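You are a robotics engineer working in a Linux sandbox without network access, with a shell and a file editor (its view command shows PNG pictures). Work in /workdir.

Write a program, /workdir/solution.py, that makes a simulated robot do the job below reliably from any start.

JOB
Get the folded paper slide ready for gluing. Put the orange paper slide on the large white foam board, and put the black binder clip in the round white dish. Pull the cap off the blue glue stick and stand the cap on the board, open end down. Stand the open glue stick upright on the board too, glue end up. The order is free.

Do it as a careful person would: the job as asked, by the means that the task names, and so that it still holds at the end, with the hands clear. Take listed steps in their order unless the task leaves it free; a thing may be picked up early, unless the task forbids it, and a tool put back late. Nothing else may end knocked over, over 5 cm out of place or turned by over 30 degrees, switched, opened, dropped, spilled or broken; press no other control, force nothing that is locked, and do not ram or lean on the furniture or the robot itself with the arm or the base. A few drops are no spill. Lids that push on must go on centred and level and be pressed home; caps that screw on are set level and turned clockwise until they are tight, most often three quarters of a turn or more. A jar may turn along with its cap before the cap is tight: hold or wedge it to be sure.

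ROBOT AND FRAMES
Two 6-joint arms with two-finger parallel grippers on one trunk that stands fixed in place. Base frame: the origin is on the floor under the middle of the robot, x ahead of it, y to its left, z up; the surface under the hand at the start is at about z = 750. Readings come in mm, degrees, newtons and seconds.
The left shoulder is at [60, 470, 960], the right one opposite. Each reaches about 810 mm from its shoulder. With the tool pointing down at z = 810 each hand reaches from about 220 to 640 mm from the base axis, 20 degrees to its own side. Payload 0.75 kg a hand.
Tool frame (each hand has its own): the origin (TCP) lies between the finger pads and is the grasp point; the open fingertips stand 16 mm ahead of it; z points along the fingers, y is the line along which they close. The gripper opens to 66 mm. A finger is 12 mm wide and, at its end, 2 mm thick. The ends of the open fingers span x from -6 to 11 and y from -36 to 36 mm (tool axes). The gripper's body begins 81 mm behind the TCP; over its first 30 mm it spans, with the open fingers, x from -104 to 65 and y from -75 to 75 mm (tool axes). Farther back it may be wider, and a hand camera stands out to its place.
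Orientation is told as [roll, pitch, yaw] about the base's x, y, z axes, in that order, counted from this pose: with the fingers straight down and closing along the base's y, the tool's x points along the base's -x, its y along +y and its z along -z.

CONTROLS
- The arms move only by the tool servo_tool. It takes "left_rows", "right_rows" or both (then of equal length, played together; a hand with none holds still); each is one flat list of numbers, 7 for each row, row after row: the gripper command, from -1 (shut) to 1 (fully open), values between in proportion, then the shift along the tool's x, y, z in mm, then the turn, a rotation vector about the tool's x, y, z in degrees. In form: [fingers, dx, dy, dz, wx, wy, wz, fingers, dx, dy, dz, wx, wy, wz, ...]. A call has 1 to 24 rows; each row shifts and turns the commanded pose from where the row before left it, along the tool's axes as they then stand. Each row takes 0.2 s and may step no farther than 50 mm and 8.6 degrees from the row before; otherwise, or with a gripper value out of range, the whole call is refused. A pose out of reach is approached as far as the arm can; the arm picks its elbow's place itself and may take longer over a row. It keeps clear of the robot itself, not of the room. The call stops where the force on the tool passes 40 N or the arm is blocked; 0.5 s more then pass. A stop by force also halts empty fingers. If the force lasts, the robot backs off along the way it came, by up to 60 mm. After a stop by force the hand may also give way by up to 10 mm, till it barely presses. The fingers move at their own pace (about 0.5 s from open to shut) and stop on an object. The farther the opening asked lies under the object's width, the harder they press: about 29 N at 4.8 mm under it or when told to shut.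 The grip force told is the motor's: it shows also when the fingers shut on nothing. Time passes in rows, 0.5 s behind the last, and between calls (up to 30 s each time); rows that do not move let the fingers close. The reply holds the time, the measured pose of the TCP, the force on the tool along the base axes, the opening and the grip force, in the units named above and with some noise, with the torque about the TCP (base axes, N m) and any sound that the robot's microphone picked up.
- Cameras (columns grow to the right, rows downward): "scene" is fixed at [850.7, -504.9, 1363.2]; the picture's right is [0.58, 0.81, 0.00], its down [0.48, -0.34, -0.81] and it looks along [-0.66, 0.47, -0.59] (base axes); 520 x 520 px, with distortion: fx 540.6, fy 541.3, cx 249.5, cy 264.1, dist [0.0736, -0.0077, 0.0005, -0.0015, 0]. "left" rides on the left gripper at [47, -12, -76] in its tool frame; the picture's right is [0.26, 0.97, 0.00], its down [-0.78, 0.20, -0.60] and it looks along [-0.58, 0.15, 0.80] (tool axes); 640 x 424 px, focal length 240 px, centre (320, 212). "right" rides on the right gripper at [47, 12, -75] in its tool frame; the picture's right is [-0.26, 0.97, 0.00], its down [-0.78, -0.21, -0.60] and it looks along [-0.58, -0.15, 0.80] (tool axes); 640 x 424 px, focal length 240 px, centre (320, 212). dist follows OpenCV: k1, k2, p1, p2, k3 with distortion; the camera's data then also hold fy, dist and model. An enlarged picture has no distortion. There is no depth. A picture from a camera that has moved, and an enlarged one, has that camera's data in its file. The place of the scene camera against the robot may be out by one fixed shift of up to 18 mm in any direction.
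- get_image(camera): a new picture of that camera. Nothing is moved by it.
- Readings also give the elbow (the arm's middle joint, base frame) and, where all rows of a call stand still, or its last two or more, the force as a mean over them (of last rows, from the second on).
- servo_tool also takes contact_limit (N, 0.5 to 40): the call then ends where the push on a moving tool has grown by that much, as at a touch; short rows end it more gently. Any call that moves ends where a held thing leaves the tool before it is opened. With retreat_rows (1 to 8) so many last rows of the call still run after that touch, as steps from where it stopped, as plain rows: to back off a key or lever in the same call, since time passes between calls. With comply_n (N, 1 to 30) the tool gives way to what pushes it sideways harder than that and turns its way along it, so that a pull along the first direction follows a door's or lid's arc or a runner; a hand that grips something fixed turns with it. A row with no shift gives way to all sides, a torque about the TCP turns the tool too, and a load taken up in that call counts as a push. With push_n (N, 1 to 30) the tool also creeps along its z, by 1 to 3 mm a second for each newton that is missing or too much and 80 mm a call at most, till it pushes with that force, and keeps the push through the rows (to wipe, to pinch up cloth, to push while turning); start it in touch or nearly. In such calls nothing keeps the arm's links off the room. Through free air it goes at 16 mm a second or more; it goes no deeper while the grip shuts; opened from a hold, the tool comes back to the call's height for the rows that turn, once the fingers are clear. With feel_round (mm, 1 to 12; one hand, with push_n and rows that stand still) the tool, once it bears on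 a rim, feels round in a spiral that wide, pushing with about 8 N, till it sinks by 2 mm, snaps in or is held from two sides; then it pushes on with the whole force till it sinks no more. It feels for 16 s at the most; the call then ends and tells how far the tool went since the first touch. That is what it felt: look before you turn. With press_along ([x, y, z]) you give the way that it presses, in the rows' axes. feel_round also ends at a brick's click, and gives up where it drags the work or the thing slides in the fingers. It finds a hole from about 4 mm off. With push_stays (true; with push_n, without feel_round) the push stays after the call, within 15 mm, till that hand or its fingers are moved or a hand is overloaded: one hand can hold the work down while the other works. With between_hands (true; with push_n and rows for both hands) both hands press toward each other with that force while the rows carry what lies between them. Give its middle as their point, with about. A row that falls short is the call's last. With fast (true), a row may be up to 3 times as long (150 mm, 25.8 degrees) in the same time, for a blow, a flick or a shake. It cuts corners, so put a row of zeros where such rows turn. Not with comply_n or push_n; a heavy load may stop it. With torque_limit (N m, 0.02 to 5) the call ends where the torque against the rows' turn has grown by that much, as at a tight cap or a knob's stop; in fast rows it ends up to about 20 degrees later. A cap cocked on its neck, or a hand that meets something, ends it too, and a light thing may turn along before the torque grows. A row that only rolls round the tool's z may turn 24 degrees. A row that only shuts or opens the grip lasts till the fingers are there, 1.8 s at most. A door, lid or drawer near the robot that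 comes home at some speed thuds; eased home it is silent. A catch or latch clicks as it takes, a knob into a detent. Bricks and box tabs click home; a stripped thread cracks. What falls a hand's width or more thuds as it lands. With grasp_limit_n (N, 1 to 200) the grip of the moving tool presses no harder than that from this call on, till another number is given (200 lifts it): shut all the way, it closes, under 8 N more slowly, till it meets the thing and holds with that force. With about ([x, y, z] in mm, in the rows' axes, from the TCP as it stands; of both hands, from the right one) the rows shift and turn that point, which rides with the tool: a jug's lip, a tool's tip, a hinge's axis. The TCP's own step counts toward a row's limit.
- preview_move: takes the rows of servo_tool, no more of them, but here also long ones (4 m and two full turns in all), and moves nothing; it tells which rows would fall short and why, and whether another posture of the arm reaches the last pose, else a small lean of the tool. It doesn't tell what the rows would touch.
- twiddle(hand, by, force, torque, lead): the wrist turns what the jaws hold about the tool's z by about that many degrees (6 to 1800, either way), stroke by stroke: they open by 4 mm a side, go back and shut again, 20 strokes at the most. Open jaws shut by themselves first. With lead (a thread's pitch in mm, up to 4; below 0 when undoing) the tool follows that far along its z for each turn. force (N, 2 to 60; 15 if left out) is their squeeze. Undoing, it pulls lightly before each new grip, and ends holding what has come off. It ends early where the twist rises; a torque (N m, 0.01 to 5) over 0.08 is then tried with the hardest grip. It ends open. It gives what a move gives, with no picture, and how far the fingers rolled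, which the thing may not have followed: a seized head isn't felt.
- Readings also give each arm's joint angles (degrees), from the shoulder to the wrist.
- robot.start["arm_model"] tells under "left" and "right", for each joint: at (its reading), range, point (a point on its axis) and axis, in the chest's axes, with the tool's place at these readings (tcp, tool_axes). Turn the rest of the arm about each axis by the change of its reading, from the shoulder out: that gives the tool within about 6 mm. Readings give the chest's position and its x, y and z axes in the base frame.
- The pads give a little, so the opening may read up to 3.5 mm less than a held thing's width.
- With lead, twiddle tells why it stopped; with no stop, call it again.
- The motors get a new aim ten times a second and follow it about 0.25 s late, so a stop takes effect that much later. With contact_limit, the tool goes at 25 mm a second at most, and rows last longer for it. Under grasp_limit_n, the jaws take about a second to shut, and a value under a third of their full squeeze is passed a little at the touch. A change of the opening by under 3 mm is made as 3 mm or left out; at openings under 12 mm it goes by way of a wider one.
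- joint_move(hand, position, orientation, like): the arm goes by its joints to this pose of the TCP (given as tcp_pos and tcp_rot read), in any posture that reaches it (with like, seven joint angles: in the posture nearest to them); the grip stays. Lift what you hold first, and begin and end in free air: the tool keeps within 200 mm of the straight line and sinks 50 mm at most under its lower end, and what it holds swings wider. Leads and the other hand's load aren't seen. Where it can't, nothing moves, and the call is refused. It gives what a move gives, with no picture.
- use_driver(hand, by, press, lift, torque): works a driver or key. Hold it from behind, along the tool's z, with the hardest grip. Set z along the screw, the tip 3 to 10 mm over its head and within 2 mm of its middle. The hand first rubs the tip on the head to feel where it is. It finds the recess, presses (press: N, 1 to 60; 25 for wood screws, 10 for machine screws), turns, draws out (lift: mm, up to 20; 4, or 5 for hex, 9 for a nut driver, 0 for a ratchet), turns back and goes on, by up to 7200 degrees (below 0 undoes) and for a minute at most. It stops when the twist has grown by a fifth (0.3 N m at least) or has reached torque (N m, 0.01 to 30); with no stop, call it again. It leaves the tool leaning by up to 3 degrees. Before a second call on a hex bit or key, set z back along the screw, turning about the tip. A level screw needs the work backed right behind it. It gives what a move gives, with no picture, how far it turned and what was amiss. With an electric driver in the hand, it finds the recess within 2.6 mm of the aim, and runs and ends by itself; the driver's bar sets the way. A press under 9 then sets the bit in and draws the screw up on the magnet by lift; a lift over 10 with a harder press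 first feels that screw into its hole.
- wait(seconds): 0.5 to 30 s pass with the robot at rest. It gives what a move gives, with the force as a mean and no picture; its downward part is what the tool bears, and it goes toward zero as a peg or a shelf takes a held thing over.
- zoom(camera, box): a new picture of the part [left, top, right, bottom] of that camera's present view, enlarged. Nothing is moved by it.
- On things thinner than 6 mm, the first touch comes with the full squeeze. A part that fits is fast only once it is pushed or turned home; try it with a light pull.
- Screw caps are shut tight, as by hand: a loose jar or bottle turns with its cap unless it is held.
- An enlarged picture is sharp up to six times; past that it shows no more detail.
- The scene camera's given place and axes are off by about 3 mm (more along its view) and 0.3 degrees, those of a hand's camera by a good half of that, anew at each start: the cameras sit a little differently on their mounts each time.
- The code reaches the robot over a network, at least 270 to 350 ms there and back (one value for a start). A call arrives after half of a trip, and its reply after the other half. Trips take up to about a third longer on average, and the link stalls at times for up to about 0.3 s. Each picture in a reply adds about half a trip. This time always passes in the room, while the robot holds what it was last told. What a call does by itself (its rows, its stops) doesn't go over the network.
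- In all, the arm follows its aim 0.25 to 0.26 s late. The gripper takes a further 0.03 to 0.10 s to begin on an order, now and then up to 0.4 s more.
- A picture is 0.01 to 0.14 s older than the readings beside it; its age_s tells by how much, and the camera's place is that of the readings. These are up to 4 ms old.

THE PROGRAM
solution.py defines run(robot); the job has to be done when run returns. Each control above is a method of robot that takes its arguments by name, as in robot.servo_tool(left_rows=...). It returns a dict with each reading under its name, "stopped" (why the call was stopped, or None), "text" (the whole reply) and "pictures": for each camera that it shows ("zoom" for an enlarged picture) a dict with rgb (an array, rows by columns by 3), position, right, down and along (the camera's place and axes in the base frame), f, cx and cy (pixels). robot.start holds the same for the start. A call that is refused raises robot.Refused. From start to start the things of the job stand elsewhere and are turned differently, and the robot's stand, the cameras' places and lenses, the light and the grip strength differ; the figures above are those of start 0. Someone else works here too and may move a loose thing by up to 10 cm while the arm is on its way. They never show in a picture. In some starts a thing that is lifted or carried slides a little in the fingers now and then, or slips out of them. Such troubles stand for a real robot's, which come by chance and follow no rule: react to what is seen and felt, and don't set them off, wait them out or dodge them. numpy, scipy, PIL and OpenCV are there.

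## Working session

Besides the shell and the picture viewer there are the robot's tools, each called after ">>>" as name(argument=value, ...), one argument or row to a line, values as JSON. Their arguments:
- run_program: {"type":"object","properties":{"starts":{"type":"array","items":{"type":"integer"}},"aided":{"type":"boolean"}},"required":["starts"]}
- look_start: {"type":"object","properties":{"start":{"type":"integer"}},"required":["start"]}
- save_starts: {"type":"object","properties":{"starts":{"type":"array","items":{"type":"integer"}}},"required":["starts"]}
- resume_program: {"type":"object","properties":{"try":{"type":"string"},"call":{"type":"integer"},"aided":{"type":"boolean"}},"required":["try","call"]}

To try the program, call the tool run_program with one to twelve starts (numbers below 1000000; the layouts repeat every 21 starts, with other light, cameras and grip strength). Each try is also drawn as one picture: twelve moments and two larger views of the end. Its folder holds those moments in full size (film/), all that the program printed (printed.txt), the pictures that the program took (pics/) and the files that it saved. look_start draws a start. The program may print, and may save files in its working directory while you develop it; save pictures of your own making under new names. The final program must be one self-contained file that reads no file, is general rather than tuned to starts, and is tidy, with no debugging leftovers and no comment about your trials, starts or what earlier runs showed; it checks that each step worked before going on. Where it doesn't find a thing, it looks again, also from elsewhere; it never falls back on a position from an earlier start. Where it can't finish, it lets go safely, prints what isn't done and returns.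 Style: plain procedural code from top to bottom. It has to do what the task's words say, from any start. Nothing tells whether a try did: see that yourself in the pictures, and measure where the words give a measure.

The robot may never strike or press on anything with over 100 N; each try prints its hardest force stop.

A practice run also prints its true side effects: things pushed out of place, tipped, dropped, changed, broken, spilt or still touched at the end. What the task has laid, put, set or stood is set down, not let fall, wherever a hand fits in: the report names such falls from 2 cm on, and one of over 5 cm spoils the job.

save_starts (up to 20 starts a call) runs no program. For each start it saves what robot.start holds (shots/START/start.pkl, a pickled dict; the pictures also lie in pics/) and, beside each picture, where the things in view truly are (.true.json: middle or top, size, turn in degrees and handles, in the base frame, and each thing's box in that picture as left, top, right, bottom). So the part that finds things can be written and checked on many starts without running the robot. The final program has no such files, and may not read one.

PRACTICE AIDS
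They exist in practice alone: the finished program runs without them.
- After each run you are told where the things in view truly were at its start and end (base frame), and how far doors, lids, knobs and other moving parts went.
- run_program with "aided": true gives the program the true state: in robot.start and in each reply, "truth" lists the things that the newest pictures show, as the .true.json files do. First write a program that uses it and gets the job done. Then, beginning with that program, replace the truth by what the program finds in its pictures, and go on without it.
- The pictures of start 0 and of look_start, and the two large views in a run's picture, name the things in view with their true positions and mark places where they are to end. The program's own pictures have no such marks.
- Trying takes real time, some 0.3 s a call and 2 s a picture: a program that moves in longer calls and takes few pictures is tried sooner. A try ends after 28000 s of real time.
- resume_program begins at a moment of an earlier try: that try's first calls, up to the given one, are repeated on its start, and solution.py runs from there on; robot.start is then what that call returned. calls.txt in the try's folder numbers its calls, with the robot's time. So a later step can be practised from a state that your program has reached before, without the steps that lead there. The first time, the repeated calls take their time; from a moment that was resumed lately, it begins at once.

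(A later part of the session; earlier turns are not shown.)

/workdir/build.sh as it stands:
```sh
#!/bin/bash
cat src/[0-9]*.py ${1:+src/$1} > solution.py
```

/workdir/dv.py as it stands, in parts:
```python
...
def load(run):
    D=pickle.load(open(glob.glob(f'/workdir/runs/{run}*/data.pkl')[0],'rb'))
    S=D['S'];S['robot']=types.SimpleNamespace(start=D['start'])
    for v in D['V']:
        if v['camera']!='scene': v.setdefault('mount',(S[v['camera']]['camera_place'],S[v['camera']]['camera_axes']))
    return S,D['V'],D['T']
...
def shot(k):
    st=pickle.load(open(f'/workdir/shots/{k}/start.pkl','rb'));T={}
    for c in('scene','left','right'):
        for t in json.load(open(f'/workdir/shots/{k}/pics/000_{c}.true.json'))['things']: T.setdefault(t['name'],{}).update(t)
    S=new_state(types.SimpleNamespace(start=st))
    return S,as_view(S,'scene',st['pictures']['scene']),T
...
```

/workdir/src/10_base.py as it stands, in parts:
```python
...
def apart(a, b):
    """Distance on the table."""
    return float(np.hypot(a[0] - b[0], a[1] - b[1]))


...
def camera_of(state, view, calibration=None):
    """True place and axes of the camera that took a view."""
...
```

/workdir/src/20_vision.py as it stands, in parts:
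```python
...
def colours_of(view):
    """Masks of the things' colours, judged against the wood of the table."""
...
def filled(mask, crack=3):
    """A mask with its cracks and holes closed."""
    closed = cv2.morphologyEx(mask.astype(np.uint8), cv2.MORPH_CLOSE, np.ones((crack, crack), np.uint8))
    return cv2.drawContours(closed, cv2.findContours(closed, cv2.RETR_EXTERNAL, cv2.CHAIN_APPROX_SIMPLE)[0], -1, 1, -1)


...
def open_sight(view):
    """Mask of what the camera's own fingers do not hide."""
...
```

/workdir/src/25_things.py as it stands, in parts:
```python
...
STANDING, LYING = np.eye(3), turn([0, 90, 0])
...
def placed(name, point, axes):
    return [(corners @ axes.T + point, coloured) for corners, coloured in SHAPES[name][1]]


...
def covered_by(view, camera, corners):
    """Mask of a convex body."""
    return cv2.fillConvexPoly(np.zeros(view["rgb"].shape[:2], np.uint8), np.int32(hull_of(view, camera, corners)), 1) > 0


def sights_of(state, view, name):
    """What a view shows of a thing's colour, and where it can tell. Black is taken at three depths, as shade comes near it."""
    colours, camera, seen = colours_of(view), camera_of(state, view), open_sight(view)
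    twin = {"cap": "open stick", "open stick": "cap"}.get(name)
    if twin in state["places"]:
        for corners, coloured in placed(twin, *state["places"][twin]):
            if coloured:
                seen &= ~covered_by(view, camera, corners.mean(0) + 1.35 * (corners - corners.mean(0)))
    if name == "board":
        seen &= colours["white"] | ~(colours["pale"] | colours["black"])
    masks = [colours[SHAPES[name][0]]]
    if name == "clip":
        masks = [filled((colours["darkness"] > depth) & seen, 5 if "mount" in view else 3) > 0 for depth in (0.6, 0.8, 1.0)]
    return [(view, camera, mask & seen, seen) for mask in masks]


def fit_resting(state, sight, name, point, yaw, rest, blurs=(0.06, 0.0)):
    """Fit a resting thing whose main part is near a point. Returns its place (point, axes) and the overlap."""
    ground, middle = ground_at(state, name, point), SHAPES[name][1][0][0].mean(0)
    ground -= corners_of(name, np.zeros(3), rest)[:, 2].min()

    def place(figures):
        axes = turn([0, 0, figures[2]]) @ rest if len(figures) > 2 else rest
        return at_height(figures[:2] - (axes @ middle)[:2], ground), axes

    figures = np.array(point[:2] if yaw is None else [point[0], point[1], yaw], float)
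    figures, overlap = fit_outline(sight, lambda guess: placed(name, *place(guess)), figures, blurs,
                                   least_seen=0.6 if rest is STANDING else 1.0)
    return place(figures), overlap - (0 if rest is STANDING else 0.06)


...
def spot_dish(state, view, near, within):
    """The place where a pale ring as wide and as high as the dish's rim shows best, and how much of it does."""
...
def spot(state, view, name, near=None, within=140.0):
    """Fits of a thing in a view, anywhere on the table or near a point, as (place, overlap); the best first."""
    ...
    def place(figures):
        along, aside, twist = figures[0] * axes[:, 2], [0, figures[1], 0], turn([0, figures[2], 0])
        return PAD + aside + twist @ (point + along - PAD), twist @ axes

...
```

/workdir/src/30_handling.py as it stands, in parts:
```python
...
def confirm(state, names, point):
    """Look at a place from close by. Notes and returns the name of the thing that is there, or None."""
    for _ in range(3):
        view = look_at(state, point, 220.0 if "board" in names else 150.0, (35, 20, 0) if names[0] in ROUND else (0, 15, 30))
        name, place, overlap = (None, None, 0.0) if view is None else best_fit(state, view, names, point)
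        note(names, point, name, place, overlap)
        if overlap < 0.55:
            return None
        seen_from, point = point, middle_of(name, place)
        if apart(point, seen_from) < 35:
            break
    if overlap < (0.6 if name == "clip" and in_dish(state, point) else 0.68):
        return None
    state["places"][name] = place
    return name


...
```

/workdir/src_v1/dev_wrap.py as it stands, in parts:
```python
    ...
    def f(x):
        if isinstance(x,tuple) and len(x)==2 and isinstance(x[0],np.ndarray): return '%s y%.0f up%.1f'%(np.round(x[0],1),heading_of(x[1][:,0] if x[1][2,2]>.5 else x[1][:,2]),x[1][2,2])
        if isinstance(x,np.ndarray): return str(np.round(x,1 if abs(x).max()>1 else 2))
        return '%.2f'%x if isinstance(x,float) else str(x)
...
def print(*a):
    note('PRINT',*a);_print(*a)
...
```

```bash
cd /workdir && sed -i 's/    if overlap < (0.6 if name == "clip" and in_dish(state, point) else 0.68):/    if overlap < 0.68:/' src/30_handling.py && cat > /tmp/t.py <<'EOF'
exec(open('dv.py').read())
note=lambda *a:None
for run,i in (('012_start0',44),('013_start1',42),('013_start2',42),('013_start3',43),('013_start4',42),('013_start5',42),('013_start6',42),('013_start6',73)):
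    S,V,T=load(run);v=V[i];S['calibration']=v['cal'];S['places']=dict(v['places'])
    S['places']['dish']=spot_dish(S,v,None,0)[0]
    print(run,[round(o,2) for q,o in spot(S,v,'clip',S['places']['dish'][0],60)])
for k in range(20):
    S,v,T=shot(k);t=time.time();f=spot(S,v,'clip');tc=T['binder clip'];tp=np.array(tc['middle'])
    print(k,[(round(apart(q[0],tp)),round(float(o),2)) for q,o in f[:3]],round(time.time()-t,1),end=' ')
    S['places']={'board':(np.array([*T['foam base board']['middle'][:2],750.]),STANDING),'dish':(np.array([*T['ramekin']['middle'][:2],750.]),STANDING)}
    y=tc.get('turn',tc.get('turned',tc.get('turn_deg')))
    if k==0: print(tc)
    print()
EOF
python /tmp/t.py
```

```text
012_start0 []
013_start1 [np.float64(0.51)]
013_start2 [np.float64(0.51), np.float64(0.31)]
013_start3 [np.float64(0.47), np.float64(0.26)]
013_start4 [np.float64(0.51)]
013_start5 [np.float64(0.6)]
013_start6 [np.float64(0.58)]
013_start6 [np.float64(0.51)]Traceback (most recent call last):
  File "/tmp/t.py", line 8, in <module>
    S,v,T=shot(k);t=time.time();f=spot(S,v,'clip');tc=T['binder clip'];tp=np.array(tc['middle'])
                                                                                   ~~^^^^^^^^^^
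KeyError: 'middle'
```

```bash
cd /workdir && python - <<'EOF'
p='src/25_things.py'
s=open(p).read()
s=s.replace('''        masks = [filled((colours["darkness"] > depth) & seen, 5 if "mount" in view else 3) > 0 for depth in (0.6, 0.8, 1.0)]
''','''        masks = [black_blobs(colours["darkness"] * seen, depth, 5 if "mount" in view else 3) for depth in (0.6, 0.8, 1.0)]
''')
s=s.replace('''def sights_of(''','''def black_blobs(darkness, depth, crack):
    """Mask of the blobs that are this dark and, unlike shade, much darker within."""
    labels = cv2.connectedComponents(filled(darkness > depth, crack))[1]
    return np.isin(labels, labels[darkness > depth + 0.4])


def sights_of(''')
open(p,'w').write(s)
EOF
cat > /tmp/t.py <<'EOF'
exec(open('dv.py').read())
note=lambda *a:None
for run,i in (('012_start0',44),('013_start1',42),('013_start2',42),('013_start3',43),('013_start4',42),('013_start5',42),('013_start6',42),('013_start6',73),
   ('012_start0',54),('012_start0',66),('013_start2',52),('013_start3',62),('013_start3',64),('013_start4',52),('013_start5',61)):
    S,V,T=load(run);v=V[i];S['calibration']=v['cal'];S['places']=dict(v['places'])
    S['places']['dish']=spot_dish(S,v,None,0)[0]
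    print(run,i,[round(float(o),2) for q,o in spot(S,v,'clip',S['places']['dish'][0],60)])
for k in range(20):
    S,v,T=shot(k);t=time.time();f=spot(S,v,'clip');tc=T['binder clip']
    if k==0: print(tc)
    tp=np.array([x for kk,x in tc.items() if kk.startswith('middle')][0])
    print(k,[(round(apart(q[0],tp)),round(float(o),2)) for q,o in f[:3]],round(time.time()-t,1))
EOF
python /tmp/t.py
```

```text
012_start0 44 []
013_start1 42 [0.51]
013_start2 42 []
013_start3 43 []
013_start4 42 [0.51]
013_start5 42 [0.6]
013_start6 42 [0.58]
013_start6 73 [0.51]
012_start0 54 [0.84]
012_start0 66 [0.83]
013_start2 52 [0.87]
013_start3 62 [0.73]
013_start3 64 [0.79]
013_start4 52 [0.89]
013_start5 61 [0.95]
{'name': 'binder clip', 'centre': [502.0, -120.0, 758.0], 'size': [19.0, 32.0, 13.0], 'yaw': -15.0, 'tilt': 0, 'foot_top_z': [751.0, 764.0], 'box': [306, 394, 333, 409]}Traceback (most recent call last):
  File "/tmp/t.py", line 11, in <module>
    tp=np.array([x for kk,x in tc.items() if kk.startswith('middle')][0])
                ~~~~~~~~~~~~~~~~~~~~~~~~~~~~~~~~~~~~~~~~~~~~~~~~~~~~~^^^
IndexError: list index out of range
```

```bash
cd /workdir && cat > /tmp/t.py <<'EOF'
exec(open('dv.py').read())
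note=lambda *a:None
def contrast(v,cam,place):
    body=placed('clip',*place)[0][0];d=colours_of(v)['darkness']
    a=covered_by(v,cam,body);b=covered_by(v,cam,body.mean(0)+1.5*(body-body.mean(0)))&~a
    return round(float(np.median(d[a])),2),round(float(np.median(d[a])-np.percentile(d[b],70)),2)
for run,i in (('013_start1',42),('013_start4',42),('013_start5',42),('013_start6',42),('013_start6',73),
   ('012_start0',54),('012_start0',66),('013_start2',52),('013_start3',62),('013_start3',64),('013_start4',52),('013_start5',61)):
    S,V,T=load(run);v=V[i];S['calibration']=v['cal'];S['places']=dict(v['places'])
    S['places']['dish']=spot_dish(S,v,None,0)[0]
    print(run,i,[(round(float(o),2),contrast(v,camera_of(S,v),q)) for q,o in spot(S,v,'clip',S['places']['dish'][0],60)])
for k in range(20):
    S,v,T=shot(k);t=time.time();f=spot(S,v,'clip');tp=np.array(T['binder clip']['centre'])
    print(k,[(round(apart(q[0],tp)),round(float(o),2),contrast(v,camera_of(S,v),q)) for q,o in f[:3]],round(time.time()-t,1))
EOF
python /tmp/t.py
```

```text
013_start1 42 [(0.51, (0.64, 0.21))]
013_start4 42 [(0.51, (0.61, 0.27))]
013_start5 42 [(0.6, (0.69, 0.31))]
013_start6 42 [(0.58, (0.69, 0.28))]
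013_start6 73 [(0.51, (0.62, 0.27))]
012_start0 54 [(0.84, (1.18, 0.6))]
012_start0 66 [(0.83, (1.2, 0.59))]
013_start2 52 [(0.87, (1.47, 0.68))]
013_start3 62 [(0.73, (1.27, 0.48))]
013_start3 64 [(0.79, (1.36, 0.58))]
013_start4 52 [(0.89, (1.57, 0.96))]
013_start5 61 [(0.95, (1.4, 0.73))]
0 [(12, 0.91, (1.08, 0.98))] 0.2
1 [(12, 0.89, (1.16, 1.18))] 0.1
2 [(11, 0.87, (0.96, 0.87))] 0.1
3 [(4, 0.89, (1.0, 1.06)), (223, 0.76, (0.74, 0.28))] 0.2
4 [(9, 0.91, (1.14, 1.14)), (398, 0.54, (1.0, 0.05))] 0.2
5 [(9, 0.92, (1.05, 1.06))] 0.1
6 [(16, 0.96, (1.23, 1.17))] 0.1
7 [(2, 0.93, (1.26, 1.2))] 0.1
8 [(12, 0.92, (1.31, 1.24))] 0.1Traceback (most recent call last):
  File "/tmp/t.py", line 13, in <module>
    S,v,T=shot(k);t=time.time();f=spot(S,v,'clip');tp=np.array(T['binder clip']['centre'])
                                                               ~^^^^^^^^^^^^^^^
KeyError: 'binder clip'
```

```bash
cd /workdir && python - <<'EOF'
p='src/25_things.py'
s=open(p).read()
s=s.replace('''        masks = [black_blobs(colours["darkness"] * seen, depth, 5 if "mount" in view else 3) for depth in (0.6, 0.8, 1.0)]
''','''        masks = [filled(colours["darkness"] * seen > depth, 5 if "mount" in view else 3) > 0 for depth in (0.6, 0.8, 1.0)]
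''')
old=s[s.index('def black_blobs('):s.index('def sights_of(')]
s=s.replace(old,'''def grown(corners, factor):
    return corners.mean(0) + factor * (corners - corners.mean(0))


def stands_out(view, camera, corners):
    """Whether a body shows much darker than what is round it, as shade does not; from 0 to 1."""
    darkness, body = colours_of(view)["darkness"], covered_by(view, camera, corners)
    border = covered_by(view, camera, grown(corners, 1.5)) & ~body & open_sight(view)
    if not (body.any() and border.any()):
        return 0.0
    return np.clip((np.median(darkness[body]) - np.percentile(darkness[border], 70)) / 0.45, 0, 1)


''')
s=s.replace('corners.mean(0) + 1.35 * (corners - corners.mean(0))','grown(corners, 1.35)')
s=s.replace('''    return place(figures), overlap - (0 if rest is STANDING else 0.06)''','''    if name == "clip" and blurs:
        overlap *= stands_out(*sight[:2], placed(name, *place(figures))[0][0])
    return place(figures), overlap - (0 if rest is STANDING else 0.06)''')
open(p,'w').write(s)
EOF
sed -i 's/tp=np.array(T\[.binder clip.\]\[.centre.\])/tp=np.array(T.get("binder clip",{"centre":[0,0,0]})["centre"])/; s/,contrast(v,camera_of(S,v),q)//' /tmp/t.py; python /tmp/t.py | tr '\n' ';'
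```

```text
013_start1 42 [0.25];013_start4 42 [0.33];013_start5 42 [0.43];013_start6 42 [0.43];013_start6 73 [0.36];012_start0 54 [0.84];012_start0 66 [0.82, 0.24];013_start2 52 [0.87, 0.01];013_start3 62 [0.73, 0.01];013_start3 64 [0.79, 0.0];013_start4 52 [0.89, 0.2];013_start5 61 [0.91];0 [(12, 0.91), (162, 0.31), (273, 0.23)] 0.3;1 [(12, 0.89), (285, 0.19)] 0.2;2 [(11, 0.87)] 0.1;3 [(4, 0.89), (223, 0.48), (216, 0.14)] 0.3;4 [(9, 0.91), (369, 0.21), (398, 0.07)] 0.3;5 [(9, 0.92)] 0.2;6 [(16, 0.96)] 0.1;7 [(2, 0.93)] 0.1;8 [(12, 0.92), (104, 0.26), (313, 0.25)] 0.3;9 [(522, 0.9), (627, 0.7), (380, 0.33)] 0.7;10 [(8, 0.85), (132, 0.6), (376, 0.47)] 0.4;11 [(8, 0.91), (261, 0.12), (178, 0.07)] 0.4;12 [(12, 0.87), (150, 0.22), (153, 0.17)] 0.4;13 [(6, 0.82), (276, 0.44), (101, 0.4)] 0.3;14 [(13, 0.91), (235, 0.5), (307, 0.23)] 0.4;15 [(5, 0.95)] 0.2;16 [(7, 0.81), (63, 0.24), (274, 0.07)] 0.3;17 [(8, 0.92), (167, 0.43), (191, 0.12)] 0.4;18 [(8, 0.93), (268, 0.28)] 0.2;19 [(5, 0.96)] 0.2;
```

```bash
cd /workdir && ./build.sh dev_wrap.py && python -c "import solution" && python -m pyflakes solution.py 2>/dev/null | head
```

```text
(no output)
```

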